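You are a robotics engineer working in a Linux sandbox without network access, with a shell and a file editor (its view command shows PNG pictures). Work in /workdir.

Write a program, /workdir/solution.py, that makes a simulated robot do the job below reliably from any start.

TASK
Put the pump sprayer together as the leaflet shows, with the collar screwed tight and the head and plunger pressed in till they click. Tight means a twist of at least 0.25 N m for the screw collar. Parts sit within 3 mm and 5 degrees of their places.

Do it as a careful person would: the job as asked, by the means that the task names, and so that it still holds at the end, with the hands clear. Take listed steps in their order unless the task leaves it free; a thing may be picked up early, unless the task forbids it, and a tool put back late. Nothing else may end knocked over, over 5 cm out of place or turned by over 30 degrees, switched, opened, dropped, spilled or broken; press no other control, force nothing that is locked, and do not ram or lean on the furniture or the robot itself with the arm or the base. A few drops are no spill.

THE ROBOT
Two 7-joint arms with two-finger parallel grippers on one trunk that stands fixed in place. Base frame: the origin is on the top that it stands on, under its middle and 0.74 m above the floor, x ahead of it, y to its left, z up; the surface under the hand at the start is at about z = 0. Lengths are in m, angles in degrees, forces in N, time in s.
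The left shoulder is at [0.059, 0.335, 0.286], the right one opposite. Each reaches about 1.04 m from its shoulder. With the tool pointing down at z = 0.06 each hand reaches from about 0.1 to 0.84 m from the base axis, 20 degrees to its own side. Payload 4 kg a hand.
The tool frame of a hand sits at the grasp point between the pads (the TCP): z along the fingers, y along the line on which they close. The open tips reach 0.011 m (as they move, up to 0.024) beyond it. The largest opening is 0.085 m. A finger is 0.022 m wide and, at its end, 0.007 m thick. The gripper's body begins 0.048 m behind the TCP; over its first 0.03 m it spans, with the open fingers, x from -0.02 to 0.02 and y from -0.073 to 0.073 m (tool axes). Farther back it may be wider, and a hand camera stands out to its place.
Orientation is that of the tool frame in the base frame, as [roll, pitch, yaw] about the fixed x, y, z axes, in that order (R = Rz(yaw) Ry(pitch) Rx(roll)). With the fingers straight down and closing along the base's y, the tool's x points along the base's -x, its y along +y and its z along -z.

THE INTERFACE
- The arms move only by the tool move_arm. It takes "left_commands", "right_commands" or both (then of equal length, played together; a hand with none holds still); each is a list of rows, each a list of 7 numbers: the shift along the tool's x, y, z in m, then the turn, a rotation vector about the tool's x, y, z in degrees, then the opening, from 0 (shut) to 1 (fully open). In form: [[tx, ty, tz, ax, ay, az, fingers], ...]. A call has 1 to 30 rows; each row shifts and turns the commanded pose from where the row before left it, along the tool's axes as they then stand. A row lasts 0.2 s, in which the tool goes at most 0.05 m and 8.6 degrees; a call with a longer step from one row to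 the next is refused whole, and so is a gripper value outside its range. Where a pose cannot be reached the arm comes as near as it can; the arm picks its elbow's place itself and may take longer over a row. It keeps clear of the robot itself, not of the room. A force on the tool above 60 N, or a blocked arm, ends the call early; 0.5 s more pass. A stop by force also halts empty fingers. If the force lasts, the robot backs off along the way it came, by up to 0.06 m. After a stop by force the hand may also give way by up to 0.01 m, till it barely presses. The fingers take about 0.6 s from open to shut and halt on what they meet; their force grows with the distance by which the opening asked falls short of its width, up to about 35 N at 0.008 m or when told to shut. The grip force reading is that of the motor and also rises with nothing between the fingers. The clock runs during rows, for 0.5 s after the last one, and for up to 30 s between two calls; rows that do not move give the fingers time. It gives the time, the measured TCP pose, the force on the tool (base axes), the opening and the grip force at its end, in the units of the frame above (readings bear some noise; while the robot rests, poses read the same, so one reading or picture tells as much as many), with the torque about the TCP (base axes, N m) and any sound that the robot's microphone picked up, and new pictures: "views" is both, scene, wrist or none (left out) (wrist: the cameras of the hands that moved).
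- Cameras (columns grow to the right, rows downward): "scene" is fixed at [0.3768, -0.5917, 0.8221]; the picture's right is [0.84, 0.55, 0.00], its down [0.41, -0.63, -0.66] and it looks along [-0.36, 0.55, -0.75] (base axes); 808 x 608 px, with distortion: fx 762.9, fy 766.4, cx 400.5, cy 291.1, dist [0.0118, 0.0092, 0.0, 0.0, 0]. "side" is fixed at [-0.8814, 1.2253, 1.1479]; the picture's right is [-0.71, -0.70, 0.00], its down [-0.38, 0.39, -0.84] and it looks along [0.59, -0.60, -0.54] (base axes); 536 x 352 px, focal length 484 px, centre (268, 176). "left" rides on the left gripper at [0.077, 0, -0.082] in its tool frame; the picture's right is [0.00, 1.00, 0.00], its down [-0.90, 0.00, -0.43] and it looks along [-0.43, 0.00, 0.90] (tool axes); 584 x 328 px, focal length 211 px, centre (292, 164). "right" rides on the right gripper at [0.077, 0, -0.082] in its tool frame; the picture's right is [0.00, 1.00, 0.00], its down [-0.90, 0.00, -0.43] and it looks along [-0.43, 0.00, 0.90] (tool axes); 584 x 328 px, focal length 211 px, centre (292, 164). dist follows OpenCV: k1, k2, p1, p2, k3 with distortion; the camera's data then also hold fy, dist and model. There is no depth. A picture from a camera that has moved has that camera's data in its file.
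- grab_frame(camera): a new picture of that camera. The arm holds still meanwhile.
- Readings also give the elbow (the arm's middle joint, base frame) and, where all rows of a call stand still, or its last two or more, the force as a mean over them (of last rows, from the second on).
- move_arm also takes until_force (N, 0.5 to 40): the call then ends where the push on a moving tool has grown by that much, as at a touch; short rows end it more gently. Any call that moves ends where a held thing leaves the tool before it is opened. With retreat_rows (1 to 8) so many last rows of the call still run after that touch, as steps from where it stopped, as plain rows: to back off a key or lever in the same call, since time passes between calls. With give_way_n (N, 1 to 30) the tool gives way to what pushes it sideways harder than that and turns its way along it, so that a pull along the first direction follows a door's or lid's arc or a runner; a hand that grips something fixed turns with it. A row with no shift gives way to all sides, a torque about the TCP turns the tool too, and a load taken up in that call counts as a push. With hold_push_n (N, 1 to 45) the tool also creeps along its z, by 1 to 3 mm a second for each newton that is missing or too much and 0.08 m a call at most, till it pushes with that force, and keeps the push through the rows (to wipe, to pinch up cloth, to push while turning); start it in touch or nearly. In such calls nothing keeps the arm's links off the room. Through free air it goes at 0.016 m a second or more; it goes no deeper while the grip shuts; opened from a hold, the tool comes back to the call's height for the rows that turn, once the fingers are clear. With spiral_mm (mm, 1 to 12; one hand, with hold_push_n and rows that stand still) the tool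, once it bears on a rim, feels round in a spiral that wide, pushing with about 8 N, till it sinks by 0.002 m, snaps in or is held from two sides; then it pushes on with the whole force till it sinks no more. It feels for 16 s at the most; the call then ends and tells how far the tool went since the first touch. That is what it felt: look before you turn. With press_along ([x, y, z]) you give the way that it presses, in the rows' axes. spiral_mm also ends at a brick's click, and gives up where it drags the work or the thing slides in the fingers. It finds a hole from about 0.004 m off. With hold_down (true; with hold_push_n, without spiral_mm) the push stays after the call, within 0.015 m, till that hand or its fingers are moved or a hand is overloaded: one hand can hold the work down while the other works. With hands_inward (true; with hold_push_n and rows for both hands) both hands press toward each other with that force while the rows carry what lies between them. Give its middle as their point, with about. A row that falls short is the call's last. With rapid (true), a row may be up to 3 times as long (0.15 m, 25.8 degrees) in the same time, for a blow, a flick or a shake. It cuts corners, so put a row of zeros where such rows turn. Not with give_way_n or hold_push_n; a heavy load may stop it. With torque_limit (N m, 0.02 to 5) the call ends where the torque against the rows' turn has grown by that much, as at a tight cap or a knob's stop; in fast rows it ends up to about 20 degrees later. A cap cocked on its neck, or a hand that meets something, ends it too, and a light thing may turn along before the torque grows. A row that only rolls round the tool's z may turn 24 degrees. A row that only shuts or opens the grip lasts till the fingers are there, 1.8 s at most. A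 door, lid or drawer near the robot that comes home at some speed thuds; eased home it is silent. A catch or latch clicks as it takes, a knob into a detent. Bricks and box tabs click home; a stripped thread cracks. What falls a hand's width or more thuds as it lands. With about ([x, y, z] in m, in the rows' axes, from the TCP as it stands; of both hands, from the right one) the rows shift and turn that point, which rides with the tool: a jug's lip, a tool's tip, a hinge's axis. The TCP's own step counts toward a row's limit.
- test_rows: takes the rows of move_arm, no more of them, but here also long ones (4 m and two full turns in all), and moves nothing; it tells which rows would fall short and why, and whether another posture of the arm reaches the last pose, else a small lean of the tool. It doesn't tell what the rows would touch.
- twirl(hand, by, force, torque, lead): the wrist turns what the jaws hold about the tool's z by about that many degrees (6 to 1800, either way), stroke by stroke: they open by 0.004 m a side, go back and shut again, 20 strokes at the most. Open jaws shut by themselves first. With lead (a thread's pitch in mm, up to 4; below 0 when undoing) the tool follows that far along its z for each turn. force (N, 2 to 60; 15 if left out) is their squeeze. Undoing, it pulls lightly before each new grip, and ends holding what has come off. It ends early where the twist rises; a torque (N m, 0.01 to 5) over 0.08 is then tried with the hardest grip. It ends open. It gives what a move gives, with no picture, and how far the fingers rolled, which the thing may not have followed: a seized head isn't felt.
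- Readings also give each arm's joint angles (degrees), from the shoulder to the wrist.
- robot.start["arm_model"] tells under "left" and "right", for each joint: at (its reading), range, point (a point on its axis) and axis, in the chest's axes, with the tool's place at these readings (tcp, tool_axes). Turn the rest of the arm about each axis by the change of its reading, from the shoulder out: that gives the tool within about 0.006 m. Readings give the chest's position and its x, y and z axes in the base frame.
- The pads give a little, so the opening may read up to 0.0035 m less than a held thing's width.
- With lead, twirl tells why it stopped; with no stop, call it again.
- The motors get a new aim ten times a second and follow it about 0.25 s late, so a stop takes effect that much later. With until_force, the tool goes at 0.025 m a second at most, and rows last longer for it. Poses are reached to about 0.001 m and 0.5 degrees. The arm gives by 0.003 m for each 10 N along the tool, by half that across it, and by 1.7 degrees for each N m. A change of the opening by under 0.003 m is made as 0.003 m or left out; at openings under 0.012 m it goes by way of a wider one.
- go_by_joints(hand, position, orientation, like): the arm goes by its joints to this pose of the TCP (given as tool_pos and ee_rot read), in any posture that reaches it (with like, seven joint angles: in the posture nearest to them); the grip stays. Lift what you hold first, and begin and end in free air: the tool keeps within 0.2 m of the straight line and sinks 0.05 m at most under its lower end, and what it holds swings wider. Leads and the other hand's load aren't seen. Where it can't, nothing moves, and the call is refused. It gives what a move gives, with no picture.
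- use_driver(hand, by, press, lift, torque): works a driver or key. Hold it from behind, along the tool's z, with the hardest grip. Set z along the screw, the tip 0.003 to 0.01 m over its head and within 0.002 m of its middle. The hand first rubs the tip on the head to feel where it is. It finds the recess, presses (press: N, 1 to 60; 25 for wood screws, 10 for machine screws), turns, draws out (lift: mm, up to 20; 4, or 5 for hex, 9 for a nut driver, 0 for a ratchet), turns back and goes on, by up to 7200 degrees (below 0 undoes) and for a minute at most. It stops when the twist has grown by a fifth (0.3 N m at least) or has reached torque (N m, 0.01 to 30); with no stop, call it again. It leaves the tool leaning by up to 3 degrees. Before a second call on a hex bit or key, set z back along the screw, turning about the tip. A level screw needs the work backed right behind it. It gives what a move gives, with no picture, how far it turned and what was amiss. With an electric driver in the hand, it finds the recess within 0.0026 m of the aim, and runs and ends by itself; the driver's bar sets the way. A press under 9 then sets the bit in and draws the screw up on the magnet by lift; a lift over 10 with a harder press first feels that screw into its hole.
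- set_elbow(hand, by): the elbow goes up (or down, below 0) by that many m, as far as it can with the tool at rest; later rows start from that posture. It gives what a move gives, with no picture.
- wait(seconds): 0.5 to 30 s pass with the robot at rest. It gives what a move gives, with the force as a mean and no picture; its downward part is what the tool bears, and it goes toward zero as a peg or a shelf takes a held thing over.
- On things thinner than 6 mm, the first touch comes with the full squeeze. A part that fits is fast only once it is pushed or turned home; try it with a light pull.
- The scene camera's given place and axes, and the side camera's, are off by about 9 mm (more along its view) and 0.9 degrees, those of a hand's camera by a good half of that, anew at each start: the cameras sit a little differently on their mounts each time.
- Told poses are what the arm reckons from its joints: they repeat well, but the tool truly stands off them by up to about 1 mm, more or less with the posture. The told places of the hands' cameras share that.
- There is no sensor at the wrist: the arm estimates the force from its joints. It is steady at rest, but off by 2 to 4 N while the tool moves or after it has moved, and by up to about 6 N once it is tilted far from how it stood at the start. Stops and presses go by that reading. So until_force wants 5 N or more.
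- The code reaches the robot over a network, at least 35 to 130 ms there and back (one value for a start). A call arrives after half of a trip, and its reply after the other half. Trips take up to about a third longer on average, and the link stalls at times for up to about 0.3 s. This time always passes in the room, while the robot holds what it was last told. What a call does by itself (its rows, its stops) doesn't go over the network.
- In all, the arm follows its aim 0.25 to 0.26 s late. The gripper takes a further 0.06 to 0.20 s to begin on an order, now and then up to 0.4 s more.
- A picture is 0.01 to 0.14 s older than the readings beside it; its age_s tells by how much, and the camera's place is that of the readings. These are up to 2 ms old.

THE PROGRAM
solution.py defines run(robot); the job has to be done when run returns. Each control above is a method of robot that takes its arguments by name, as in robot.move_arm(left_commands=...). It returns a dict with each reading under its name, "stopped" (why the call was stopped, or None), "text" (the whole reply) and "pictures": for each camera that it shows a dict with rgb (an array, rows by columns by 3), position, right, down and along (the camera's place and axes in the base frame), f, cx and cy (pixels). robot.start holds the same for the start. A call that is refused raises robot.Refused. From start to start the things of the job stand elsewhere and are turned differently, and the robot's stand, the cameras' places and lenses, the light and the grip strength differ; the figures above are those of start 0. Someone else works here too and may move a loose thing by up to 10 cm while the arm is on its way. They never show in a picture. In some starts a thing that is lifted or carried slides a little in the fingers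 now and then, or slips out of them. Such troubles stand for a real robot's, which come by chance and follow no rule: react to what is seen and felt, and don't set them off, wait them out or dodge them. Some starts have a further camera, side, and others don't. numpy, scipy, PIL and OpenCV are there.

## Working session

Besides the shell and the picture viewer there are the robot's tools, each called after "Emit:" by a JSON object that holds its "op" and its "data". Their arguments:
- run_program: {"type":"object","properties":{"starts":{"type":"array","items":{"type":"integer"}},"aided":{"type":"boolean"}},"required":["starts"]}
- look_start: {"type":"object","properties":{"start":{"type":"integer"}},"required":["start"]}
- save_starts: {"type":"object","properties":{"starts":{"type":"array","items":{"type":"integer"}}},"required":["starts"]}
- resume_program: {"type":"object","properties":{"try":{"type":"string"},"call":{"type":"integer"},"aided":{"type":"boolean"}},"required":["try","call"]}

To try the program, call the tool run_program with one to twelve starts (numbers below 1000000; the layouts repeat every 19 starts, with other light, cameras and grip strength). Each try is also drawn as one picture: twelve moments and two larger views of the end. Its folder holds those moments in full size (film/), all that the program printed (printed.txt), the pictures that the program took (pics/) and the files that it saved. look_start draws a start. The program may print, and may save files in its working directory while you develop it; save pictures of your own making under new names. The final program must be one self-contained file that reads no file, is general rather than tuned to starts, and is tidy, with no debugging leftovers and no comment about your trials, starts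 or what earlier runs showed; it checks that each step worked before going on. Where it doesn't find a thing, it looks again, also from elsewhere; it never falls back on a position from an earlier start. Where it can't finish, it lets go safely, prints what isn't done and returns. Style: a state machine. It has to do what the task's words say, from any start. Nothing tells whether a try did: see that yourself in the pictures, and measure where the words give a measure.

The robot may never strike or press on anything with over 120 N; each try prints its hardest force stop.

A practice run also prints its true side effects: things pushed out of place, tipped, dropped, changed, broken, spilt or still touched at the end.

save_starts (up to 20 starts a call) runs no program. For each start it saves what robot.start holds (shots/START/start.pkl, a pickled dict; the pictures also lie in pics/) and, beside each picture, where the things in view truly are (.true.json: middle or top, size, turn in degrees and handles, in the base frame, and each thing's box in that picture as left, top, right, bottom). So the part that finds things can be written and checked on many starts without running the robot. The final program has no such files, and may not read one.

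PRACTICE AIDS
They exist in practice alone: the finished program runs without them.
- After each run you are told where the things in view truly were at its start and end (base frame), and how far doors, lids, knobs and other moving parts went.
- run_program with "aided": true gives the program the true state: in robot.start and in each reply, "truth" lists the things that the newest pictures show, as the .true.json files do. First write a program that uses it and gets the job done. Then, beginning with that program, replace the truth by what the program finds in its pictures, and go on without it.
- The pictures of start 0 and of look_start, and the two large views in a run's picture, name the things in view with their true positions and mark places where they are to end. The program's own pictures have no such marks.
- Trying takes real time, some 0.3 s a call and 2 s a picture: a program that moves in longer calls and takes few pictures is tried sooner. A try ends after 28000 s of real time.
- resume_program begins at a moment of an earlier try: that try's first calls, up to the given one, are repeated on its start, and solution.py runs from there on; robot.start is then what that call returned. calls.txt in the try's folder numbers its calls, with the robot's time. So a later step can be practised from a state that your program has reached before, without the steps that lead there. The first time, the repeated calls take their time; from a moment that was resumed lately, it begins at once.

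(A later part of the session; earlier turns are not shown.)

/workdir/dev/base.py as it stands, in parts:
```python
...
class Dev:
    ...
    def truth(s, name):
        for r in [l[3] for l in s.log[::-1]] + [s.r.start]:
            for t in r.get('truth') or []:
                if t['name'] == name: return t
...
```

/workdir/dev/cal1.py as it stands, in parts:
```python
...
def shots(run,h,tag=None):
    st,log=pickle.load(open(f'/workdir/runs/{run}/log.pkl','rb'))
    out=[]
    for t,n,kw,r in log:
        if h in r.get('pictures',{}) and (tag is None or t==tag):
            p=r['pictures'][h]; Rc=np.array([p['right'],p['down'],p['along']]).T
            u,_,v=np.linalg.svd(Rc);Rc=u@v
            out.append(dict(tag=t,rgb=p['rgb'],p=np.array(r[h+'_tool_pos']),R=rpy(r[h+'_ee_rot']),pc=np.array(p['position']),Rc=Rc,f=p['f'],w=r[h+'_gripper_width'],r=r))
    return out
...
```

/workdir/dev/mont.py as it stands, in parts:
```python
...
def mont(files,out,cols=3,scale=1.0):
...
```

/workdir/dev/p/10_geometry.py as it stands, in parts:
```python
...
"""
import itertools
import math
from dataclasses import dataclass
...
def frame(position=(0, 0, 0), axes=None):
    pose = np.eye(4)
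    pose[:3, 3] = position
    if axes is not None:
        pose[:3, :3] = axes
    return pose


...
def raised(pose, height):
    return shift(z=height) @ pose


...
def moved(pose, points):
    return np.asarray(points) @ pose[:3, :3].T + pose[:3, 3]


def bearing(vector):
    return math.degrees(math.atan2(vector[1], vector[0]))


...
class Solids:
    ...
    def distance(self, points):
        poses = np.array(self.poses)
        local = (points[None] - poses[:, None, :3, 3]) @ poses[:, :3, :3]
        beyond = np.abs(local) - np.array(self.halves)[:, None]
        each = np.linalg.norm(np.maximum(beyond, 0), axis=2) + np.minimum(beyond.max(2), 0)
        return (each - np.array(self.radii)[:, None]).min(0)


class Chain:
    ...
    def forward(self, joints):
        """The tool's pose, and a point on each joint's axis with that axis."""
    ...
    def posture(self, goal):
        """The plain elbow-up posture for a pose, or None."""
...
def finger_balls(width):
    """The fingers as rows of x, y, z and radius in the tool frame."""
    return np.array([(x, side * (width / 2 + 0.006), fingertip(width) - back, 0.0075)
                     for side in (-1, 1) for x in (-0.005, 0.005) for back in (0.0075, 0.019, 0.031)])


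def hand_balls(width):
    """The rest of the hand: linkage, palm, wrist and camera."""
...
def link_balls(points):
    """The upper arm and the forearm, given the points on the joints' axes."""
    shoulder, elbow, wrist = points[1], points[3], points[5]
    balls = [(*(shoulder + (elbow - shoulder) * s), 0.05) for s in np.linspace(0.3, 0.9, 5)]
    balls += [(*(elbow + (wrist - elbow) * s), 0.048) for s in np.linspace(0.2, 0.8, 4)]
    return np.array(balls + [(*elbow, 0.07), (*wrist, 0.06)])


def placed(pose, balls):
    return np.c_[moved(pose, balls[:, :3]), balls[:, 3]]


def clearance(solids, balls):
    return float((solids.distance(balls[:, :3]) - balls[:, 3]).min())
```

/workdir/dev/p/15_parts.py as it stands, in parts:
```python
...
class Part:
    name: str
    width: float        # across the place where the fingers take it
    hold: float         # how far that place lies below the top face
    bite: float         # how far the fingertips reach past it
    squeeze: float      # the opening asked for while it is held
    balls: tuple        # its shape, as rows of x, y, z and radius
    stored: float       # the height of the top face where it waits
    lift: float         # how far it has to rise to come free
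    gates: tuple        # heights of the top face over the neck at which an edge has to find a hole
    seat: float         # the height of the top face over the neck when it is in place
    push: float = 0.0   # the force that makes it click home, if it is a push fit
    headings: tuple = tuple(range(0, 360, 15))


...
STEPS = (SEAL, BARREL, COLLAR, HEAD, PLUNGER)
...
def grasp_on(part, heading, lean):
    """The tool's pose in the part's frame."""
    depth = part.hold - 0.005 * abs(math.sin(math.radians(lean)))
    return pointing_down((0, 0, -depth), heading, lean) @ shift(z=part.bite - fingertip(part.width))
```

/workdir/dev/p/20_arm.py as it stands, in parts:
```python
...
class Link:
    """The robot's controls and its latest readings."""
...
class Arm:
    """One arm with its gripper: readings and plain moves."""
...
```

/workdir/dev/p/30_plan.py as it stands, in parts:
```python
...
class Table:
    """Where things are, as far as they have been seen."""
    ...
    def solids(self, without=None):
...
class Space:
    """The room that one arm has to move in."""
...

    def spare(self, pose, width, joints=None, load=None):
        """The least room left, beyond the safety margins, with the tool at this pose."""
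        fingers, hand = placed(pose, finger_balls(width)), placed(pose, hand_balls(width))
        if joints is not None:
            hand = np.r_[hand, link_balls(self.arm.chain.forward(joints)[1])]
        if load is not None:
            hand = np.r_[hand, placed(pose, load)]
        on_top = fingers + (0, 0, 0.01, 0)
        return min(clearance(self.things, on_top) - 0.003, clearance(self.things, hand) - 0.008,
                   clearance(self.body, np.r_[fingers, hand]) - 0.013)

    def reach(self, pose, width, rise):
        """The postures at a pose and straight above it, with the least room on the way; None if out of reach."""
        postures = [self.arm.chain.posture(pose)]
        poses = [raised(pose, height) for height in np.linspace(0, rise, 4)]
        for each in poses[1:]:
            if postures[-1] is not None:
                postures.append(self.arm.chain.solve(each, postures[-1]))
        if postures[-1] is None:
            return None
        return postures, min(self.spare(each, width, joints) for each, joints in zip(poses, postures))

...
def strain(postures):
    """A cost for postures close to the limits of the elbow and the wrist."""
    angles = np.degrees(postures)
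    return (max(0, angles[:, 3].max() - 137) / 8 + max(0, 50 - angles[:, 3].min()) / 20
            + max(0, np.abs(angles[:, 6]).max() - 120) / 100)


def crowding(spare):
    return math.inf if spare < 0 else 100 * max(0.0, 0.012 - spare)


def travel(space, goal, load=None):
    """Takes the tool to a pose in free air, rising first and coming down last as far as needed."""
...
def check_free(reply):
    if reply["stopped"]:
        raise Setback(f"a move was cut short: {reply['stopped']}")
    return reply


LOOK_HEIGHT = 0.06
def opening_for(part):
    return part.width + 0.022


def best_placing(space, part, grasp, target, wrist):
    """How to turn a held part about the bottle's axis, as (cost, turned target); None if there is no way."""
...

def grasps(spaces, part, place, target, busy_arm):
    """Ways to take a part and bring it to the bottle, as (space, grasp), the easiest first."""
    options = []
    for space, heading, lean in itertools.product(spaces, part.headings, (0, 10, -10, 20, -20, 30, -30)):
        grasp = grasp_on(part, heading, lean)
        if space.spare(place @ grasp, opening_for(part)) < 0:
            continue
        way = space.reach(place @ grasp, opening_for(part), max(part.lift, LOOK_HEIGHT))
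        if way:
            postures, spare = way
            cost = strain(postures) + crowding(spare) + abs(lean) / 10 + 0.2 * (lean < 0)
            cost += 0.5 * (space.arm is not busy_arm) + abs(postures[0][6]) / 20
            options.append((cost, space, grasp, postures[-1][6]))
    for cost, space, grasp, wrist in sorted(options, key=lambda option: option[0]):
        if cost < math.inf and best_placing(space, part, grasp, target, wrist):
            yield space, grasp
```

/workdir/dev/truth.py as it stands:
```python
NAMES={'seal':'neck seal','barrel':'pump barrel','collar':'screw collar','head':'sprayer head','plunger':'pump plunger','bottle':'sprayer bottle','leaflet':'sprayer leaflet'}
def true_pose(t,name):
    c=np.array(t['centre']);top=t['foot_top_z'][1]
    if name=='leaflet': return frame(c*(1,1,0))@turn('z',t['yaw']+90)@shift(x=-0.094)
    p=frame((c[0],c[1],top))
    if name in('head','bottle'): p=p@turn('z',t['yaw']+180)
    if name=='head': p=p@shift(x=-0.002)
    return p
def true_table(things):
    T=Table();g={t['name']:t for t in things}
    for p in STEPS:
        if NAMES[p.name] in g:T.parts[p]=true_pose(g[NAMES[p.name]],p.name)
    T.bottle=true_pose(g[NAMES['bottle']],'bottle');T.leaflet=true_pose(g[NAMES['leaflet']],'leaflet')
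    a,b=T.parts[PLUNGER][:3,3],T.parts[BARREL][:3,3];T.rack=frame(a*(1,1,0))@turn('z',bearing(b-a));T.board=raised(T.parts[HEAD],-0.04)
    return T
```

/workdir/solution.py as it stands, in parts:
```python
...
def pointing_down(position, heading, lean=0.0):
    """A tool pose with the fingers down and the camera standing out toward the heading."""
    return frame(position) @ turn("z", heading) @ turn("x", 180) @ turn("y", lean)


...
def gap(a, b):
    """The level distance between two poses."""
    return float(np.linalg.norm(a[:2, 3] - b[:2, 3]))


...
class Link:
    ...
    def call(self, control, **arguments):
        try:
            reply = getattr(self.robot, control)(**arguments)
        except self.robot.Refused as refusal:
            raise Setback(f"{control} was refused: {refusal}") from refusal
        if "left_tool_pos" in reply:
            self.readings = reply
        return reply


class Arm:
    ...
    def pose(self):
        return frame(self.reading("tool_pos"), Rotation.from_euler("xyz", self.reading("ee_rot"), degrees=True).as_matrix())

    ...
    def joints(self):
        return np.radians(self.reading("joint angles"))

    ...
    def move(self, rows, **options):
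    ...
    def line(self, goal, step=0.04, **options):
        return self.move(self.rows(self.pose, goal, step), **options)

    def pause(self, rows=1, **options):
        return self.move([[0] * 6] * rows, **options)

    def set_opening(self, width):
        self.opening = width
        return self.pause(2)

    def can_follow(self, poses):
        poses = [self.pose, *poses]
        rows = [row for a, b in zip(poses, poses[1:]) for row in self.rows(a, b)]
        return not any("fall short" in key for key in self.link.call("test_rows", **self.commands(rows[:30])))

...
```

```bash
cd /workdir && cat > dev/offline.py <<'E'
import glob,pickle,json,time,sys
for f in sorted(glob.glob('/workdir/dev/p/[1-4]*.py'))+['/workdir/dev/truth.py']:exec(open(f).read())
np.set_printoptions(precision=4,suppress=True,linewidth=200)
def layout(s):
    st=pickle.load(open(f'/workdir/shots/{s}/start.pkl','rb'))
    th={t['name']:t for f in glob.glob(f'/workdir/shots/{s}/pics/*.true.json') for t in json.load(open(f))['things']}
    class R_: start=st
    link=Link(R_);return true_table(th.values()),[Arm(link,h) for h in('left','right')]
E
cat > /tmp/a.py <<'E'
exec(open('/workdir/dev/offline.py').read())
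for s in(3,7,6,15):
    T,A=layout(s);p=SEAL;sp=Space(A[1],A[0],A[0].chain.posture(A[0].rest),T,p);print(s,T.parts[p][:3,3],T.leaflet[:3,3],bearing(T.leaflet[:3,0]))
    for lean in(-50,-40,-30,-20,-10,0,10,20,30,40,50):
        r=[(min(sp.spare(raised(T.parts[p]@grasp_on(p,h,lean),z),0.056) for z in(0,.02,.04)),h) for h in range(0,360,5)]
        r.sort(reverse=True);print(lean,[(round(a*1e3),h) for a,h in r[:5]],end='\n')
E
python3 /tmp/a.py
```

```text
3 [0.215 0.111 0.012] [ 0.3792 -0.0133  0.    ] -9.0
-50 [(-9, 180), (-10, 185), (-10, 345), (-10, 190), (-11, 175)]
-40 [(-8, 185), (-12, 180), (-14, 345), (-14, 190), (-16, 350)]
-30 [(-13, 185), (-17, 345), (-17, 190), (-18, 180), (-18, 240)]
-20 [(-9, 230), (-9, 305), (-11, 300), (-11, 235), (-12, 225)]
-10 [(0, 305), (0, 230), (0, 225), (-1, 310), (-4, 220)]
0 [(-5, 125), (-8, 220), (-8, 225), (-9, 130), (-9, 310)]
10 [(-4, 135), (-8, 130), (-8, 140), (-11, 30), (-11, 145)]
20 [(-9, 120), (-9, 55), (-9, 50), (-9, 125), (-12, 45)]
30 [(-13, 5), (-17, 165), (-17, 10), (-18, 0), (-21, 160)]
40 [(-8, 5), (-12, 0), (-14, 165), (-14, 10), (-16, 170)]
50 [(-9, 0), (-10, 5), (-10, 165), (-10, 10), (-11, 355)]
7 [0.212 0.108 0.012] [0.3887 0.0739 0.    ] -10.999999999999998
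-50 [(-9, 175), (-10, 180), (-10, 185), (-11, 350), (-13, 170)]
-40 [(-8, 180), (-9, 185), (-13, 175), (-15, 190), (-15, 350)]
-30 [(-14, 180), (-14, 185), (-18, 350), (-18, 175), (-19, 190)]
-20 [(-9, 235), (-11, 305), (-13, 230), (-14, 310), (-14, 300)]
-10 [(0, 230), (-2, 310), (-3, 305), (-4, 225), (-6, 315)]
0 [(-2, 125), (-3, 220), (-5, 225), (-6, 120), (-6, 130)]
10 [(-4, 130), (-6, 135), (-9, 125), (-10, 140), (-12, 35)]
20 [(-9, 55), (-11, 125), (-13, 120), (-13, 50), (-14, 130)]
30 [(-14, 0), (-14, 5), (-18, 170), (-18, 355), (-19, 10)]
40 [(-8, 0), (-9, 5), (-13, 355), (-15, 10), (-15, 170)]
50 [(-8, 355), (-10, 0), (-10, 5), (-11, 170), (-12, 10)]
6 [0.095 0.065 0.012] [0.3539 0.1111 0.    ] -8.0
-50 [(-9, 130), (-9, 125), (-9, 120), (-9, 75), (-9, 135)]
-40 [(2, 120), (1, 75), (0, 80), (-2, 125), (-4, 115)]
-30 [(12, 105), (12, 100), (10, 95), (9, 90), (9, 85)]
-20 [(12, 100), (10, 95), (9, 90), (9, 85), (8, 105)]
-10 [(9, 95), (8, 10), (8, 90), (7, 15), (7, 100)]
0 [(1, 270), (1, 90), (1, 10), (0, 275), (0, 95)]
10 [(14, 185), (10, 180), (10, 190), (10, 275), (10, 270)]
20 [(12, 280), (10, 275), (9, 270), (9, 265), (9, 185)]
30 [(12, 285), (12, 280), (10, 275), (9, 270), (9, 265)]
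40 [(8, 255), (5, 250), (2, 300), (1, 245), (0, 260)]
50 [(3, 300), (3, 255), (1, 250), (-1, 305), (-5, 310)]
15 [0.152 0.093 0.012] [ 0.3252 -0.0727  0.    ] 9.0
-50 [(-9, 170), (-9, 165), (-9, 160), (-9, 155), (-9, 150)]
-40 [(14, 150), (14, 145), (12, 155), (12, 140), (7, 160)]
-30 [(15, 150), (12, 155), (11, 145), (10, 180), (9, 160)]
-20 [(15, 255), (15, 185), (15, 180), (15, 175), (15, 170)]
-10 [(11, 260), (9, 255), (8, 265), (7, 160), (7, 250)]
0 [(1, 165), (1, 260), (1, 255), (1, 350), (1, 345)]
10 [(10, 340), (8, 85), (7, 345), (6, 335), (4, 80)]
20 [(13, 85), (11, 90), (11, 335), (10, 80), (9, 330)]
30 [(15, 330), (13, 70), (12, 335), (12, 65), (11, 325)]
40 [(14, 330), (14, 325), (12, 335), (12, 320), (7, 340)]
50 [(13, 330), (13, 325), (13, 320), (12, 335), (7, 340)]
```

```bash
cd /workdir/dev/p && python3 - <<'E'
s=open('10_geometry.py').read()
s=s.replace('''def placed(pose, balls):
    return np.c_[moved(pose, balls[:, :3]), balls[:, 3]]


def clearance(solids, balls):
    return float((solids.distance(balls[:, :3]) - balls[:, 3]).min())
''','''def clearance(solids, poses, balls):
    """The least distance between the solids and balls that ride on a pose, or on each of many poses."""
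    centres = balls[:, :3] @ np.swapaxes(poses[..., :3, :3], -1, -2) + poses[..., None, :3, 3]
    return (solids.distance(centres.reshape(-1, 3)).reshape(centres.shape[:-1]) - balls[:, 3]).min(-1)
''').replace("import itertools\n","import heapq\nimport itertools\n")
open('10_geometry.py','w').write(s)
s=open('15_parts.py').read()
s=s.replace("tuple(range(0, 360, 15))","tuple(range(0, 360, 5))")
open('15_parts.py','w').write(s)
s=open('30_plan.py').read()
a=s.index('    def spare(');b=s.index('    def reach(')
s=s[:a]+'''    def spare(self, poses, width, joints=None, load=None):
        """The least room left, beyond the safety margins, with the tool at a pose or at each of many."""
        fingers, hand = finger_balls(width), hand_balls(width)
        if load is not None:
            hand = np.r_[hand, load]
        spare = np.min([clearance(self.things, raised(poses, 0.01), fingers) - 0.001,
                        clearance(self.things, poses, hand) - 0.005,
                        clearance(self.body, poses, np.r_[fingers, hand]) - 0.011], axis=0)
        if joints is not None:
            links = link_balls(self.arm.chain.forward(joints)[1])
            spare = min(spare, *(clearance(solids, frame(), links) - 0.01 for solids in (self.things, self.body)))
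        return spare

'''+s[b:]
s=s.replace("100 * max(0.0, 0.012 - spare)","200 * max(0.0, 0.012 - spare)")
a=s.index('def grasps(')
s=s[:a]+'''def grasps(spaces, part, place, target, busy_arm):
    """Ways to take a part and bring it to the bottle, as (space, grasp), the easiest first."""
    angles = list(itertools.product(part.headings, range(-35, 36, 5)))
    candidates = np.array([grasp_on(part, heading, lean) for heading, lean in angles])
    opening, queue = opening_for(part), []
    for number, space in enumerate(spaces):
        spares = np.minimum(space.spare(place @ candidates, opening), space.spare(raised(place, 0.03) @ candidates, opening))
        for index, (_, lean) in enumerate(angles):
            awkward = abs(lean) / 10 + 0.2 * (lean < 0) + 0.5 * (space.arm is not busy_arm)
            if spares[index] >= 0:
                queue.append((awkward + crowding(spares[index]), number, index, awkward, None))
    heapq.heapify(queue)
    while queue:
        _, number, index, awkward, wrist = heapq.heappop(queue)
        space, grasp = spaces[number], candidates[index]
        if wrist is not None:
            if best_placing(space, part, grasp, target, wrist):
                yield space, grasp
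        elif way := space.reach(place @ grasp, opening, max(part.lift, LOOK_HEIGHT)):
            postures, spare = way
            if spare >= 0:
                cost = awkward + crowding(spare) + strain(postures) + abs(postures[0][6]) / 20
                heapq.heappush(queue, (cost, number, index, awkward, postures[-1][6]))

'''
open('30_plan.py','w').write(s)
E
cat > /workdir/dev/t_plan.py <<'E'
exec(open('/workdir/dev/offline.py').read())
for s in range(19):
    T,A=layout(s);busy=A[1];o=f'{s:2d}';t0=time.time()
    for p in STEPS:
        sp=[Space(a,b,b.chain.posture(b.rest),T,p) for a,b in(A,A[::-1])]
        g=next(grasps(sp,p,T.parts[p],T.bottle,busy),None)
        if g is None:o+=f' | {p.name} NONE';continue
        P=T.parts[p]@g[1];w=g[0].reach(P,opening_for(p),max(p.lift,.06));busy=g[0].arm
        o+=f' | {p.name[:3]} {busy.side[0]} h{bearing(P[:3,0]):4.0f} l{math.degrees(math.asin(P[2,0])):3.0f} sp{w[1]*1e3:3.0f} q4 {np.degrees(w[0][0][3]):3.0f}'
        T.parts[p]=raised(T.bottle,p.seat)
    print(o,'%.1fs'%(time.time()-t0))
E
python3 /workdir/dev/t_plan.py
```

```text
 0 | sea r h-130 l-15 sp 12 q4  96 | bar r h -60 l-15 sp 16 q4  64 | col l h  40 l -5 sp 13 q4  89 | hea l h -90 l  0 sp 20 q4  84 | plu r h  30 l  0 sp 12 q4  63 3.5s
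 1 | sea r h  45 l  0 sp 15 q4  91 | bar r h  75 l  5 sp 19 q4  64 | col l h  10 l-10 sp 14 q4  77 | hea l h -90 l  0 sp 20 q4  68 | plu l h -35 l  0 sp 16 q4 138 3.8s
 2 | sea r h 170 l  0 sp 16 q4  90 | bar r h  75 l  5 sp 19 q4  64 | col l h -80 l  0 sp 17 q4 101 | hea l h -90 l  0 sp 18 q4  68 | plu l h -35 l  0 sp 16 q4 138 4.1s
 3 | sea r h -55 l-10 sp  3 q4 108 | bar r h  75 l  5 sp 18 q4  64 | col l h -75 l  0 sp 19 q4 102 | hea l h -90 l  0 sp 20 q4  68 | plu l h -35 l  0 sp 15 q4 138 4.1s
 4 | sea r h -15 l 10 sp  7 q4  97 | bar r h  75 l  5 sp 19 q4  64 | col l h-100 l  0 sp 12 q4 107 | hea l h -90 l  0 sp 20 q4  68 | plu l h -35 l  0 sp 16 q4 138 3.5s
 5 | sea r h  65 l-10 sp 12 q4 102 | bar r h  75 l  5 sp 19 q4  64 | col l h -45 l  0 sp 14 q4  94 | hea l h -90 l  0 sp 21 q4  68 | plu l h -35 l  0 sp 15 q4 138 3.1s
 6 | sea r h-175 l  5 sp 10 q4 115 | bar r h  75 l  5 sp 19 q4  64 | col l h -85 l  0 sp 20 q4  99 | hea l h -90 l  0 sp 20 q4  68 | plu l h -35 l  0 sp 16 q4 138 4.3s
 7 | sea r h 125 l  0 sp  1 q4 103 | bar r h  75 l  5 sp 20 q4  64 | col l h-110 l  0 sp 12 q4 107 | hea l h -90 l  0 sp 12 q4  68 | plu l h -35 l  0 sp 17 q4 138 4.4s
 8 | sea r h -70 l-25 sp 11 q4 106 | bar r h  75 l  5 sp 18 q4  64 | col l h  15 l  0 sp 12 q4  89 | hea l h -90 l  0 sp 15 q4  68 | plu l h -35 l  0 sp 16 q4 138 3.9s
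 9 | sea r h 150 l-15 sp 12 q4  95 | bar r h  70 l  0 sp 14 q4  82 | col l h-135 l  0 sp 16 q4  94 | hea l h -90 l  5 sp 20 q4  44 | plu l h -50 l  0 sp 16 q4 128 3.3s
10 | sea r h  80 l  0 sp 16 q4 106 | bar r h  75 l  5 sp 19 q4  64 | col l h  20 l -5 sp 12 q4  83 | hea l h -90 l  0 sp 20 q4  68 | plu l h -35 l  0 sp 15 q4 138 4.1s
11 | sea r h-145 l-30 sp 15 q4 115 | bar r h  75 l  5 sp 18 q4  64 | col l h -80 l  0 sp 16 q4 108 | hea l h -90 l  0 sp 16 q4  68 | plu l h -35 l  0 sp 16 q4 138 3.6s
12 | sea r h  90 l  0 sp 13 q4 107 | bar r h  75 l  5 sp 19 q4  64 | col l h -55 l  0 sp 12 q4 109 | hea l h -90 l  0 sp 21 q4  68 | plu l h -35 l  0 sp 15 q4 138 4.3s
13 | sea r h  70 l  0 sp 15 q4  97 | bar r h  75 l  5 sp 19 q4  64 | col l h -70 l  0 sp 12 q4  91 | hea l h -90 l  0 sp 13 q4  68 | plu l h -35 l  0 sp 17 q4 138 4.0s
14 | sea r h  55 l 20 sp 11 q4 102 | bar r h  75 l  5 sp 18 q4  64 | col l h -85 l  0 sp 19 q4 100 | hea l h -90 l  0 sp 20 q4  68 | plu l h -35 l  0 sp 15 q4 138 4.3s
15 | sea r h -15 l  5 sp 12 q4 108 | bar r h  75 l  0 sp 19 q4  70 | col l h -90 l  0 sp 20 q4 103 | hea l h -90 l  0 sp 21 q4  52 | plu l h -45 l  0 sp 16 q4 134 3.2s
16 | sea r h-150 l-10 sp 12 q4  90 | bar r h  75 l  5 sp 18 q4  64 | col l h-140 l  0 sp 12 q4  90 | hea l h -90 l  0 sp 12 q4  68 | plu l h -35 l  0 sp 17 q4 138 3.8s
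17 | sea r h-135 l-10 sp 11 q4 100 | bar r h  75 l  5 sp 19 q4  64 | col l h -80 l  0 sp 13 q4  95 | hea l h -90 l  0 sp 12 q4  68 | plu l h -35 l  0 sp 17 q4 138 3.0s
18 | sea r h-165 l  0 sp 13 q4  89 | bar r h  75 l  5 sp 18 q4  64 | col l h -85 l  0 sp 13 q4  97 | hea l h -90 l  0 sp 19 q4  68 | plu l h -35 l  0 sp 16 q4 138 4.1s
```

```bash
cd /workdir/dev && sed -i 's/awkward = abs(lean) \/ 10 + 0.2 \* (lean < 0)/awkward = abs(lean) \/ 10 + 0.3 * (lean != 0) + 0.2 * (lean < 0)/' p/30_plan.py && cat > logger.py <<'E'
import pickle, traceback
LOG=[]
def pack(r):
    r={k:v for k,v in r.items() if k not in('text',)}
    if r.get('pictures'): r['pictures']={k:{**{a:b for a,b in p.items() if a!='rgb'},'png':cv2.imencode('.png',p['rgb'])[1].tobytes()} for k,p in r['pictures'].items()}
    return r
class Spy:
    def __init__(s,robot): s._r=robot;s.start=robot.start;s.Refused=robot.Refused;s.tag='';s.truth={t['name']:t for t in robot.start.get('truth') or []}
    def __getattr__(s,n):
        def f(**kw):
            try:r=getattr(s._r,n)(**kw)
            except s.Refused as e: LOG.append((s.tag,n,kw,{'refused':str(e)}));raise
            LOG.append((s.tag,n,kw,pack(r)))
            if n!='test_rows':s.truth.update({t['name']:t for t in r.get('truth') or []})
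            return r
        return f
def logged(robot,fn):
    spy=Spy(robot)
    try: fn(spy)
    finally: pickle.dump((pack(robot.start),LOG),open('log.pkl','wb'))
E
cat > e8.py <<'E'
class Job:
    def __init__(s,robot):
        s.r=robot;s.link=Link(robot);s.arms=[Arm(s.link,h) for h in('left','right')];s.busy=None;s.cal=set();s.table=Table()
    def tag(s,t): s.r.tag=t
    def other(s,a): return s.arms[1-s.arms.index(a)]
    def space(s,a,without=None,parked=False):
        o=s.other(a);return Space(a,o,o.chain.posture(o.rest) if parked else o.joints,s.table,without)
    def true(s,name): return true_pose(s.r.truth[NAMES[name]],name)
    def look(s,a,t):
        old=s.r.tag;s.tag(t);r=a.pause(views='wrist');s.tag(old);return r
    def use(s,a):
        if s.busy is a:return
        s.tag('park');travel(s.space(s.other(a)),s.other(a).rest);s.busy=a
        if a in s.cal:return
        s.cal.add(a);s.tag('cal')
        if s.table.bottle is None:
            travel(s.space(a),pointing_down((0.22,0,0.36),0));s.look(a,'overview');s.table=true_table(s.r.truth.values())
        b=s.table.bottle[:3,3];h0=bearing(b-a.chain.shoulder)
        travel(s.space(a),pointing_down((b[0],b[1],0.32),h0-120));s.look(a,'cal')
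        for z,spins in((0.32,(-1,-1)),(0.2,(0,1,1))):
            for k in spins:
                if k:a.move([[0,0,0,0,0,20*k]]*6)
                else:a.line(raised(a.pose,z-a.pose[2,3]))
                s.look(a,'cal')
    def step(s,p):
        n=p.name
        while True:
            s.tag(n+':approach');place=s.table.parts[p]
            sp,g=next(grasps([s.space(a,p,True) for a in s.arms],p,place,s.table.bottle,s.busy))
            a=sp.arm
            if a is not s.busy:s.use(a);continue
            a.set_opening(opening_for(p));travel(s.space(a),raised(place@g,LOOK_HEIGHT));s.look(a,n+':hover')
            new=s.true(n);s.table.parts[p]=new
            if gap(new,place)<0.004:break
            print(n,'moved',place[:3,3].round(3),new[:3,3].round(3))
        goal=new@g;print(n,a.side,'h%.0f l%.0f'%(bearing(goal[:3,0]),math.degrees(math.asin(goal[2,0]))),'ok' if a.can_follow([goal,raised(goal,p.lift)]) else 'SHORT',end=' ')
        s.tag(n+':take');a.line(raised(goal,p.hold+p.bite+0.008),step=0.02);check_free(a.line(goal,step=0.005,until_force=10))
        err=(np.linalg.inv(goal)@a.pose)[:3,3]
        a.set_opening(p.squeeze);grip=np.linalg.inv(a.pose)@new;grip[1,3]=0;s.look(a,n+':gripped');print('w',a.width,end=' ')
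        s.tag(n+':lift');r=a.line(raised(a.pose,p.lift),step=0.015);check_free(r);s.look(a,n+':lifted')
        g=np.linalg.inv(grip);s.tag(n+':carry');sp=s.space(a,p)
        target=best_placing(sp,p,g,s.table.bottle,a.joints[6])[1]
        load=np.c_[moved(grip,np.array(p.balls)[:,:3]),np.array(p.balls)[:,3]]
        travel(sp,raised(target,p.gates[0]+0.025)@g,load);s.look(a,n+':above')
        t=s.r.truth[NAMES[n]];exp=moved(a.pose@grip,(0,0,-t['size'][2]/2));print('inhand',((np.array(t['centre'])-exp)*1e3).round(0),t['tilt'],end=' ')
        target[:2,3]=s.true('barrel' if STEPS.index(p)>1 else 'bottle')[:2,3]
        s.tag(n+':fit');at=lambda h:raised(target,h)@g
        a.line(at(p.gates[0]+0.012),step=0.007)
        for h in[x+0.004 for x in p.gates]+[p.seat-0.004]:
            r=a.line(at(h),step=0.005,until_force=7)
            if r['stopped']:break
        depth=lambda:(a.pose@grip)[2,3]-NECK_HEIGHT-p.seat
        print('stop %.1f'%(depth()*1e3),r.get('heard',''),end=' ')
        if min(abs(depth()+p.seat-x) for x in p.gates)<0.003:
            r=a.pause(3,hold_push_n=p.push or 8,spiral_mm=4,press_along=(-a.pose[2,:3]).tolist());print('SPIRAL %.1f'%(depth()*1e3),r['stopped'],r.get('heard',''),end=' ')
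        if p.push:
            for i in range(4):
                if r.get('heard'):break
                r=a.pause(8,hold_push_n=p.push,press_along=(-a.pose[2,:3]).tolist());print('push %.1f'%(depth()*1e3),r.get('heard',''),end=' ')
        s.look(a,n+':fitted');s.tag(n+':release');a.set_opening(opening_for(p));a.line(raised(a.pose,LOOK_HEIGHT),step=0.02);s.look(a,n+':inspect')
        t=s.r.truth[NAMES[n]];print(t['centre'],t['foot_top_z'][1],t['tilt']);s.table.parts[p]=s.true(n)
        if p is COLLAR:
            s.tag('tighten');c=s.true(n);g=grasp_on(p,bearing(c[:3,3]-a.chain.shoulder),0)
            travel(s.space(a,p),raised(c@g,LOOK_HEIGHT));s.look(a,'collar:again');a.line(raised(c@g,0.025),step=0.02);check_free(a.line(c@g,step=0.005,until_force=10))
            for i in range(3):
                r=s.link.call('twirl',hand=a.side,by=1500,force=25,torque=TIGHTENING,lead=THREAD_PITCH);print('twirl',r.get('fingers rolled'),r['stopped'],r[a.side+'_tool_pos'])
                if r['stopped'] and 'twist' in r['stopped']:break
            a.set_opening(opening_for(p));a.line(raised(a.pose,LOOK_HEIGHT),step=0.02);s.look(a,'collar:tight');s.table.parts[p]=s.true(n)
            t=s.r.truth[NAMES[n]];print(t['centre'],t['foot_top_z'][1],t['tilt'])
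    def run(s):
        for a in s.arms:a.line(raised(a.pose,max(0,0.38-a.pose[2,3])))
        s.use(s.arms[1])
        for p in STEPS:s.step(p)
        s.tag('end');travel(s.space(s.busy),s.busy.rest)
def run(robot):
    def go(r):
        try:Job(r).run()
        except (Setback,StopIteration) as e:print('\nFAILED',r.tag,repr(e))
    logged(robot,go)
E
cd /workdir && cat dev/p/[1-3]*.py dev/truth.py dev/logger.py dev/e8.py > solution.py
```

```text
(no output)
```

Emit:
{"op": "run_program", "data": {"starts": [0,3,8,11], "aided": true}}

```text
start 0: the program ran to its end; ended at 42 s after 18 calls; force stops 0; side effects: none; picture: runs/011_start0/film.png
truly, at the start (base frame, m): neck seal middle [0.061, 0.23, 0.006], turned -125.0 degrees; pump barrel middle [0.18, 0.32, 0.092], turned -90.0 degrees; screw collar middle [0.074, -0.215, 0.011], turned -102.0 degrees; sprayer head middle [0.2, -0.198, 0.025], turned -90.0 degrees; pump plunger middle [0.18, 0.26, 0.099], turned -90.0 degrees; sprayer leaflet middle [0.372, -0.073, 0.133], turned -87.0 degrees; sprayer bottle middle [0.16, 0.05, 0.069], turned -90.0 degrees; glass polish tub middle [0.53, 0.57, 0.045], turned -72.0 degrees
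truly, at the end (base frame, m): neck seal middle [0.061, 0.23, 0.006], turned -125.0 degrees; pump barrel middle [0.18, 0.32, 0.092], turned -90.0 degrees; screw collar middle [0.074, -0.215, 0.011], turned -102.0 degrees; sprayer head middle [0.2, -0.198, 0.025], turned -90.0 degrees; pump plunger middle [0.18, 0.26, 0.099], turned -90.0 degrees; sprayer bottle middle [0.16, 0.05, 0.069], turned -90.0 degrees; sprayer leaflet middle [0.372, -0.073, 0.133], turned -87.0 degrees; glass polish tub middle [0.53, 0.57, 0.045], turned -72.0 degrees

FAILED seal:approach Setback('the right arm has no free way')

start 3: the program ran to its end; ended at 354 s after 153 calls; force stops 0; side effects: none; picture: runs/011_start3/film.png
truly, at the start (base frame, m): neck seal middle [0.215, 0.111, 0.006], turned -83.0 degrees; pump barrel middle [0.23, 0.27, 0.092], turned -90.0 degrees; screw collar middle [0.162, -0.128, 0.011], turned -128.0 degrees; sprayer head middle [0.25, -0.248, 0.025], turned -90.0 degrees; pump plunger middle [0.23, 0.21, 0.099], turned -90.0 degrees; sprayer leaflet middle [0.472, -0.028, 0.133], turned -99.0 degrees; glass polish tub middle [0.58, 0.52, 0.045], turned -72.0 degrees; sprayer bottle middle [0.21, 0.0, 0.069], turned -90.0 degrees
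truly, at the end (base frame, m): neck seal middle [0.216, 0.114, 0.006], turned -72.0 degrees; screw collar middle [0.211, -0.001, 0.13], turned -112.0 degrees; sprayer head middle [0.211, 0.0, 0.156], turned -90.0 degrees; pump plunger middle [0.212, -0.002, 0.141], turned -119.0 degrees; glass polish tub middle [0.58, 0.52, 0.045], turned -72.0 degrees
seal right h-55 l-10 ok w 0.0336 inhand [   6.  114. -154.] 0 stop 7.7  SPIRAL 2.7 None  [0.216, 0.114, 0.006] 0.012 0
barrel right h75 l0 ok w 0.0223 inhand [ 0.  0. -0.] 0 stop -3.5  [0.209, 0.0, 0.091] 0.169 0
collar left h-75 l0 ok w 0.0524 inhand [-0.  0.  0.] 0 stop -0.1  [0.21, 0.0, 0.139] 0.15 0
twirl 950.0 None [0.2102, -0.0, 0.1486]
twirl 120.0 the twist at the wrist rose to the torque asked for [0.2111, 0.0003, 0.1486]
[0.21, 0.0, 0.13] 0.141 0
head left h-90 l0 ok w 0.0379 inhand [ 0.  2. -0.] 0 stop 6.8  push -8.0  push -9.6  push -9.6  push -9.6  [0.211, 0.0, 0.156] 0.172 0
plunger left h-35 l0 ok w 0.034 inhand [0. 0. 0.] 1 stop -1.4  push -1.4  push -1.4  push -1.4  push -1.4  [0.212, -0.002, 0.141] 0.2 0

start 8: the program ran to its end; ended at 54 s after 28 calls; force stops 0; side effects: none; picture: runs/011_start8/film.png
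truly, at the start (base frame, m): neck seal middle [0.081, 0.244, 0.006], turned -93.0 degrees; pump barrel middle [0.23, 0.27, 0.092], turned -90.0 degrees; screw collar middle [0.089, -0.197, 0.011], turned -69.0 degrees; sprayer head middle [0.25, -0.248, 0.025], turned -90.0 degrees; pump plunger middle [0.23, 0.21, 0.099], turned -90.0 degrees; sprayer leaflet middle [0.467, -0.084, 0.133], turned -70.0 degrees; sprayer bottle middle [0.21, 0.0, 0.069], turned -90.0 degrees
truly, at the end (base frame, m): neck seal middle [0.082, 0.244, 0.006], turned -91.0 degrees; pump barrel middle [0.23, 0.27, 0.092], turned -90.0 degrees; screw collar middle [0.089, -0.197, 0.011], turned -69.0 degrees; sprayer head middle [0.25, -0.248, 0.025], turned -90.0 degrees; pump plunger middle [0.23, 0.21, 0.099], turned -90.0 degrees; sprayer bottle middle [0.21, 0.0, 0.069], turned -90.0 degrees; glass polish tub middle [0.58, 0.52, 0.045], turned -72.0 degrees
seal right h-70 l-25 ok w 0.0337 
FAILED seal:carry Setback('the right arm has no free way')

start 11: the program ran to its end; ended at 345 s after 153 calls; force stops 0; side effects: none; picture: runs/011_start11/film.png
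truly, at the start (base frame, m): neck seal middle [0.168, 0.168, 0.006], turned -108.0 degrees; pump barrel middle [0.23, 0.27, 0.092], turned -90.0 degrees; screw collar middle [0.129, -0.101, 0.011], turned -94.0 degrees; sprayer head middle [0.25, -0.248, 0.025], turned -90.0 degrees; pump plunger middle [0.23, 0.21, 0.099], turned -90.0 degrees; sprayer leaflet middle [0.404, -0.103, 0.133], turned -90.0 degrees; sprayer bottle middle [0.21, 0.0, 0.069], turned -90.0 degrees
truly, at the end (base frame, m): neck seal middle [0.116, 0.191, 0.006], turned -105.0 degrees; pump barrel middle [0.211, -0.001, 0.091], turned -91.0 degrees; screw collar middle [0.21, -0.001, 0.13], turned -85.0 degrees; sprayer head middle [0.211, 0.0, 0.156], turned -89.0 degrees; pump plunger middle [0.212, -0.002, 0.141], turned -120.0 degrees; glass polish tub middle [0.58, 0.52, 0.045], turned -72.0 degrees
seal right h-145 l-30 ok w 0.0333 inhand [ -93.  191. -154.] 0 stop 4.8  [0.116, 0.191, 0.006] 0.012 0
barrel right h75 l0 ok w 0.0225 inhand [-0. -1.  0.] 1 stop -3.8  [0.21, -0.001, 0.091] 0.169 0
collar left h-80 l0 ok w 0.0513 inhand [0. 1. 0.] 0 stop -0.4  [0.21, -0.001, 0.139] 0.15 0
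twirl 950.0 None [0.2104, -0.0007, 0.1474]
twirl 120.0 the twist at the wrist rose to the torque asked for [0.2112, -0.0002, 0.146]
[0.21, 0.0, 0.13] 0.141 0
head left h-90 l0 ok w 0.0381 inhand [-0.  2.  0.] 0 stop 13.9  push -6.7  push -8.8  push -8.8  push -8.8  [0.212, 0.0, 0.156] 0.172 0
plunger left h-35 l0 ok w 0.0339 inhand [ 0.  0. -0.] 0 stop -1.0  push -1.0  push -1.0  push -1.2  push -1.3  [0.212, -0.002, 0.141] 0.2 0
```

```bash
cd /workdir && cat > dev/show.py <<'E'
"""show.py RUN [tag-substring] [part] : print the log"""
import pickle,sys,numpy as np
st,log=pickle.load(open(f'/workdir/runs/{sys.argv[1]}/log.pkl','rb'))
pats=sys.argv[2].split(',') if len(sys.argv)>2 else [''];parts=sys.argv[3].split(',') if len(sys.argv)>3 else []
for i,(t,n,kw,r) in enumerate(log):
    if not any(p in t for p in pats):continue
    h='left' if 'left_commands' in kw or kw.get('hand')=='left' else 'right'
    o={k:v for k,v in kw.items() if k in('until_force','hold_push_n','spiral_mm','by')}
    ex={k:v for k,v in r.items() if not k.startswith(('left_','right_','chest','pictures','time','truth')) and 'allow' not in k and v is not None}
    if h+'_tool_pos' not in r: print(i+1,t,n,ex);continue
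    tr=[(x['centre'],x['tilt']) for x in r.get('truth') or [] if any(p in x['name'] for p in parts)]
    print(i+1,f"{r['time']:.0f}s",t,n[:4],h[0],*o.values(),r[h+'_tool_pos'],r[h+'_force'],'w',r[h+'_gripper_width'],r[h+'_grip_force'],ex or '',*tr)
E
cat > dev/pic.py <<'E'
"""pic.py RUN[,RUN] tags cols scale [x0 x1 y0 y1]"""
import pickle,sys,numpy as np,cv2
sys.path.insert(0,'/workdir/dev');from mont import mont
ims=[]
for run in sys.argv[1].split(','):
  st,log=pickle.load(open(f'/workdir/runs/{run}/log.pkl','rb'))
  for i,(t,n,kw,r) in enumerate(log):
    if any(p in t or p==str(i+1) for p in sys.argv[2].split(',')):
        for k,p in (r.get('pictures') or {}).items():
            im=cv2.imdecode(np.frombuffer(p['png'],np.uint8),1)[...,::-1]
            if len(sys.argv)>5:x0,x1,y0,y1=map(int,sys.argv[5:9]);im=im[y0:y1,x0:x1]
            k=float(sys.argv[4]);im=cv2.resize(im,None,fx=k,fy=k,interpolation=cv2.INTER_CUBIC if k>=1 else cv2.INTER_AREA)
            cv2.putText(im,f"s{run.split('start')[1]} {i+1} {t}",(3,13),0,0.45,(0,255,255),1,cv2.LINE_AA);ims.append(im)
mont(ims,'/workdir/v/a.png',int(sys.argv[3]))
E
python3 dev/show.py 011_start3 seal seal | head -12; python3 dev/show.py 011_start11 seal seal | head -14;  python3 dev/show.py 011_start3 head:fit,plunger:fit head; python3 dev/pic.py 011_start3,011_start11,011_start8 seal:hover,seal:gripped,seal:lifted 3 1.6 142 442 80 300
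```

```text
18 42s seal:approach move r [0.2103, 0.0006, 0.1996] [1.6, -1.3, 1.8] w 0.0619 0.2  ([0.215, 0.111, 0.006], 0)
19 46s seal:approach go_b r [0.2167, 0.108, 0.1278] [-0.1, -3.5, 1.3] w 0.0619 0.1  ([0.215, 0.111, 0.006], 0)
20 47s seal:approach move r [0.2172, 0.1091, 0.0886] [-0.6, -0.7, 1.6] w 0.0619 0.0  ([0.215, 0.111, 0.006], 0)
21 48s seal:hover move r [0.2169, 0.1092, 0.0889] [-0.6, -0.5, 1.6] w 0.0619 0.0  ([0.215, 0.111, 0.006], 0)
22 seal:approach test_rows {'every row is in reach': ''}
23 49s seal:take move r [0.2171, 0.1083, 0.0427] [-1.3, -1.3, 1.4] w 0.0619 0.1  ([0.215, 0.111, 0.006], 0)
24 50s seal:take move r 10 [0.2158, 0.1082, 0.0291] [0.5, -0.7, 3.7] w 0.0619 0.2  ([0.215, 0.111, 0.006], 0)
25 52s seal:take move r [0.2161, 0.1084, 0.0295] [0.3, -0.7, 2.7] w 0.0304 0.5  ([0.215, 0.111, 0.006], 0)
26 53s seal:gripped move r [0.2161, 0.1084, 0.0295] [0.3, -0.8, 2.7] w 0.0336 1.1  ([0.215, 0.111, 0.006], 0)
27 54s seal:lift move r [0.2164, 0.1088, 0.0692] [-1.8, -0.7, 0.4] w 0.0331 0.0  ([0.218, 0.113, 0.01], 13)
28 55s seal:lifted move r [0.2164, 0.1088, 0.0688] [-1.8, -0.7, 0.4] w 0.0331 0.2  ([0.216, 0.114, 0.006], 0)
29 56s seal:carry move r [0.2165, 0.1088, 0.1092] [0.1, -0.8, -1.7] w 0.0331 0.0  ([0.216, 0.114, 0.006], 0)
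18 41s seal:approach move r [0.2104, 0.0003, 0.2005] [-1.2, -1.1, -0.7] w 0.0621 0.1  ([0.168, 0.168, 0.006], 0)
19 51s seal:approach go_b r [0.161, 0.1627, 0.1674] [-0.8, -1.4, -0.9] w 0.0621 0.1  ([0.168, 0.168, 0.006], 0)
20 52s seal:approach move r [0.1601, 0.1623, 0.0882] [0.7, -0.8, -0.5] w 0.0621 0.0  ([0.168, 0.168, 0.006], 0)
21 53s seal:hover move r [0.1602, 0.1624, 0.0886] [0.6, -0.8, -0.7] w 0.0621 0.0  ([0.168, 0.168, 0.006], 0)
22 seal:approach test_rows {'every row is in reach': ''}
23 54s seal:take move r [0.1608, 0.1628, 0.0423] [1.1, -1.0, -1.2] w 0.0621 0.2  ([0.143, 0.18, 0.006], 1)
24 56s seal:take move r 10 [0.1608, 0.163, 0.0287] [0.1, -1.2, -0.1] w 0.0624 0.1  ([0.116, 0.191, 0.006], 0)
25 57s seal:take move r [0.1609, 0.163, 0.0286] [0.2, -1.2, -0.3] w 0.0333 0.1  ([0.116, 0.191, 0.006], 0)
26 58s seal:gripped move r [0.1609, 0.163, 0.0287] [0.2, -1.2, -0.2] w 0.0333 0.1  ([0.116, 0.191, 0.006], 0)
27 59s seal:lift move r [0.1604, 0.1625, 0.0684] [1.2, -2.0, -0.7] w 0.0333 0.0  ([0.116, 0.191, 0.006], 0)
28 60s seal:lifted move r [0.1605, 0.1626, 0.068] [1.2, -2.1, -0.7] w 0.0333 0.1  ([0.116, 0.191, 0.006], 0)
29 61s seal:carry move r [0.16, 0.1625, 0.1985] [-1.1, -0.2, -1.8] w 0.0333 0.1  ([0.116, 0.191, 0.006], 0)
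30 63s seal:carry go_b r [0.2017, -0.0009, 0.2227] [0.0, -1.3, 0.9] w 0.0333 0.0  ([0.116, 0.191, 0.006], 0)
31 64s seal:carry move r [0.201, -0.0004, 0.1819] [0.8, -2.2, -0.5] w 0.0333 0.1  ([0.116, 0.191, 0.006], 0)
119 295s head:fit move l [0.2108, -0.0003, 0.2154] [0.8, -2.5, 0.4] w 0.0379 31.8  ([0.211, 0.001, 0.2], 0)
120 296s head:fit move l 7 [0.2112, -0.001, 0.2075] [-0.8, -1.2, 0.8] w 0.0379 31.5  ([0.211, 0.0, 0.192], 0)
121 298s head:fit move l 7 [0.2107, -0.0012, 0.1794] [-0.3, -3.3, -1.6] w 0.0379 31.6 {'stopped': "stopped in row 8 (left hand): the force on the tool changed by as much as was asked; the commanded pose now lies on the row's line, as far along as the tool got", 'stopped in row 8 (left hand)': "the force on the tool changed by as much as was asked; the commanded pose now lies on the row's line, as far along as the tool got"} ([0.211, 0.0, 0.164], 0)
122 300s head:fit move l 30.0 [0.2112, -0.0028, 0.1646] [-3.4, 0.0, 21.3] w 0.0379 31.7  ([0.211, 0.0, 0.156], 0)
123 302s head:fit move l 30.0 [0.2111, -0.0027, 0.163] [-3.2, 2.6, 29.5] w 0.0379 32.0  ([0.211, 0.0, 0.156], 0)
124 304s head:fit move l 30.0 [0.2111, -0.0027, 0.163] [-3.2, 2.6, 29.4] w 0.0379 31.8  ([0.211, 0.0, 0.156], 0)
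125 306s head:fit move l 30.0 [0.2112, -0.0028, 0.163] [-3.1, 2.5, 29.4] w 0.0379 31.7  ([0.211, 0.0, 0.156], 0)
126 307s head:fitted move l [0.2112, -0.0028, 0.163] [-3.1, 2.5, 29.5] w 0.0379 31.7  ([0.211, 0.0, 0.156], 0)
142 328s plunger:fit move l [0.2109, -0.0019, 0.308] [0.4, -3.0, 0.1] w 0.034 31.8  ([0.211, 0.0, 0.156], 0)
143 329s plunger:fit move l 7 [0.2109, -0.0017, 0.3] [-0.5, -1.2, -0.3] w 0.034 31.6  ([0.211, 0.0, 0.156], 0)
144 334s plunger:fit move l 7 [0.2119, -0.0021, 0.2047] [-0.1, -1.3, 3.0] w 0.034 31.8 {'stopped': "stopped in row 20 (left hand): the force on the tool changed by as much as was asked; the commanded pose now lies on the row's line, as far along as the tool got", 'stopped in row 20 (left hand)': "the force on the tool changed by as much as was asked; the commanded pose now lies on the row's line, as far along as the tool got"} ([0.211, 0.0, 0.156], 0)
145 336s plunger:fit move l 25.0 [0.2123, -0.0029, 0.2047] [-3.2, 2.6, 25.2] w 0.034 32.0  ([0.211, -0.001, 0.156], 0)
146 338s plunger:fit move l 25.0 [0.2124, -0.003, 0.2047] [-2.8, 2.5, 25.1] w 0.034 32.4  ([0.211, -0.001, 0.156], 0)
147 340s plunger:fit move l 25.0 [0.2124, -0.0031, 0.2047] [-2.6, 2.3, 25.0] w 0.034 32.1  ([0.211, -0.001, 0.156], 0)
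148 343s plunger:fit move l 25.0 [0.2125, -0.0031, 0.2047] [-2.6, 2.2, 24.9] w 0.034 32.0  ([0.211, -0.001, 0.156], 0)
149 343s plunger:fitted move l [0.2125, -0.0032, 0.2047] [-2.6, 2.1, 25.0] w 0.034 31.1  ([0.211, -0.001, 0.156], 0)
```

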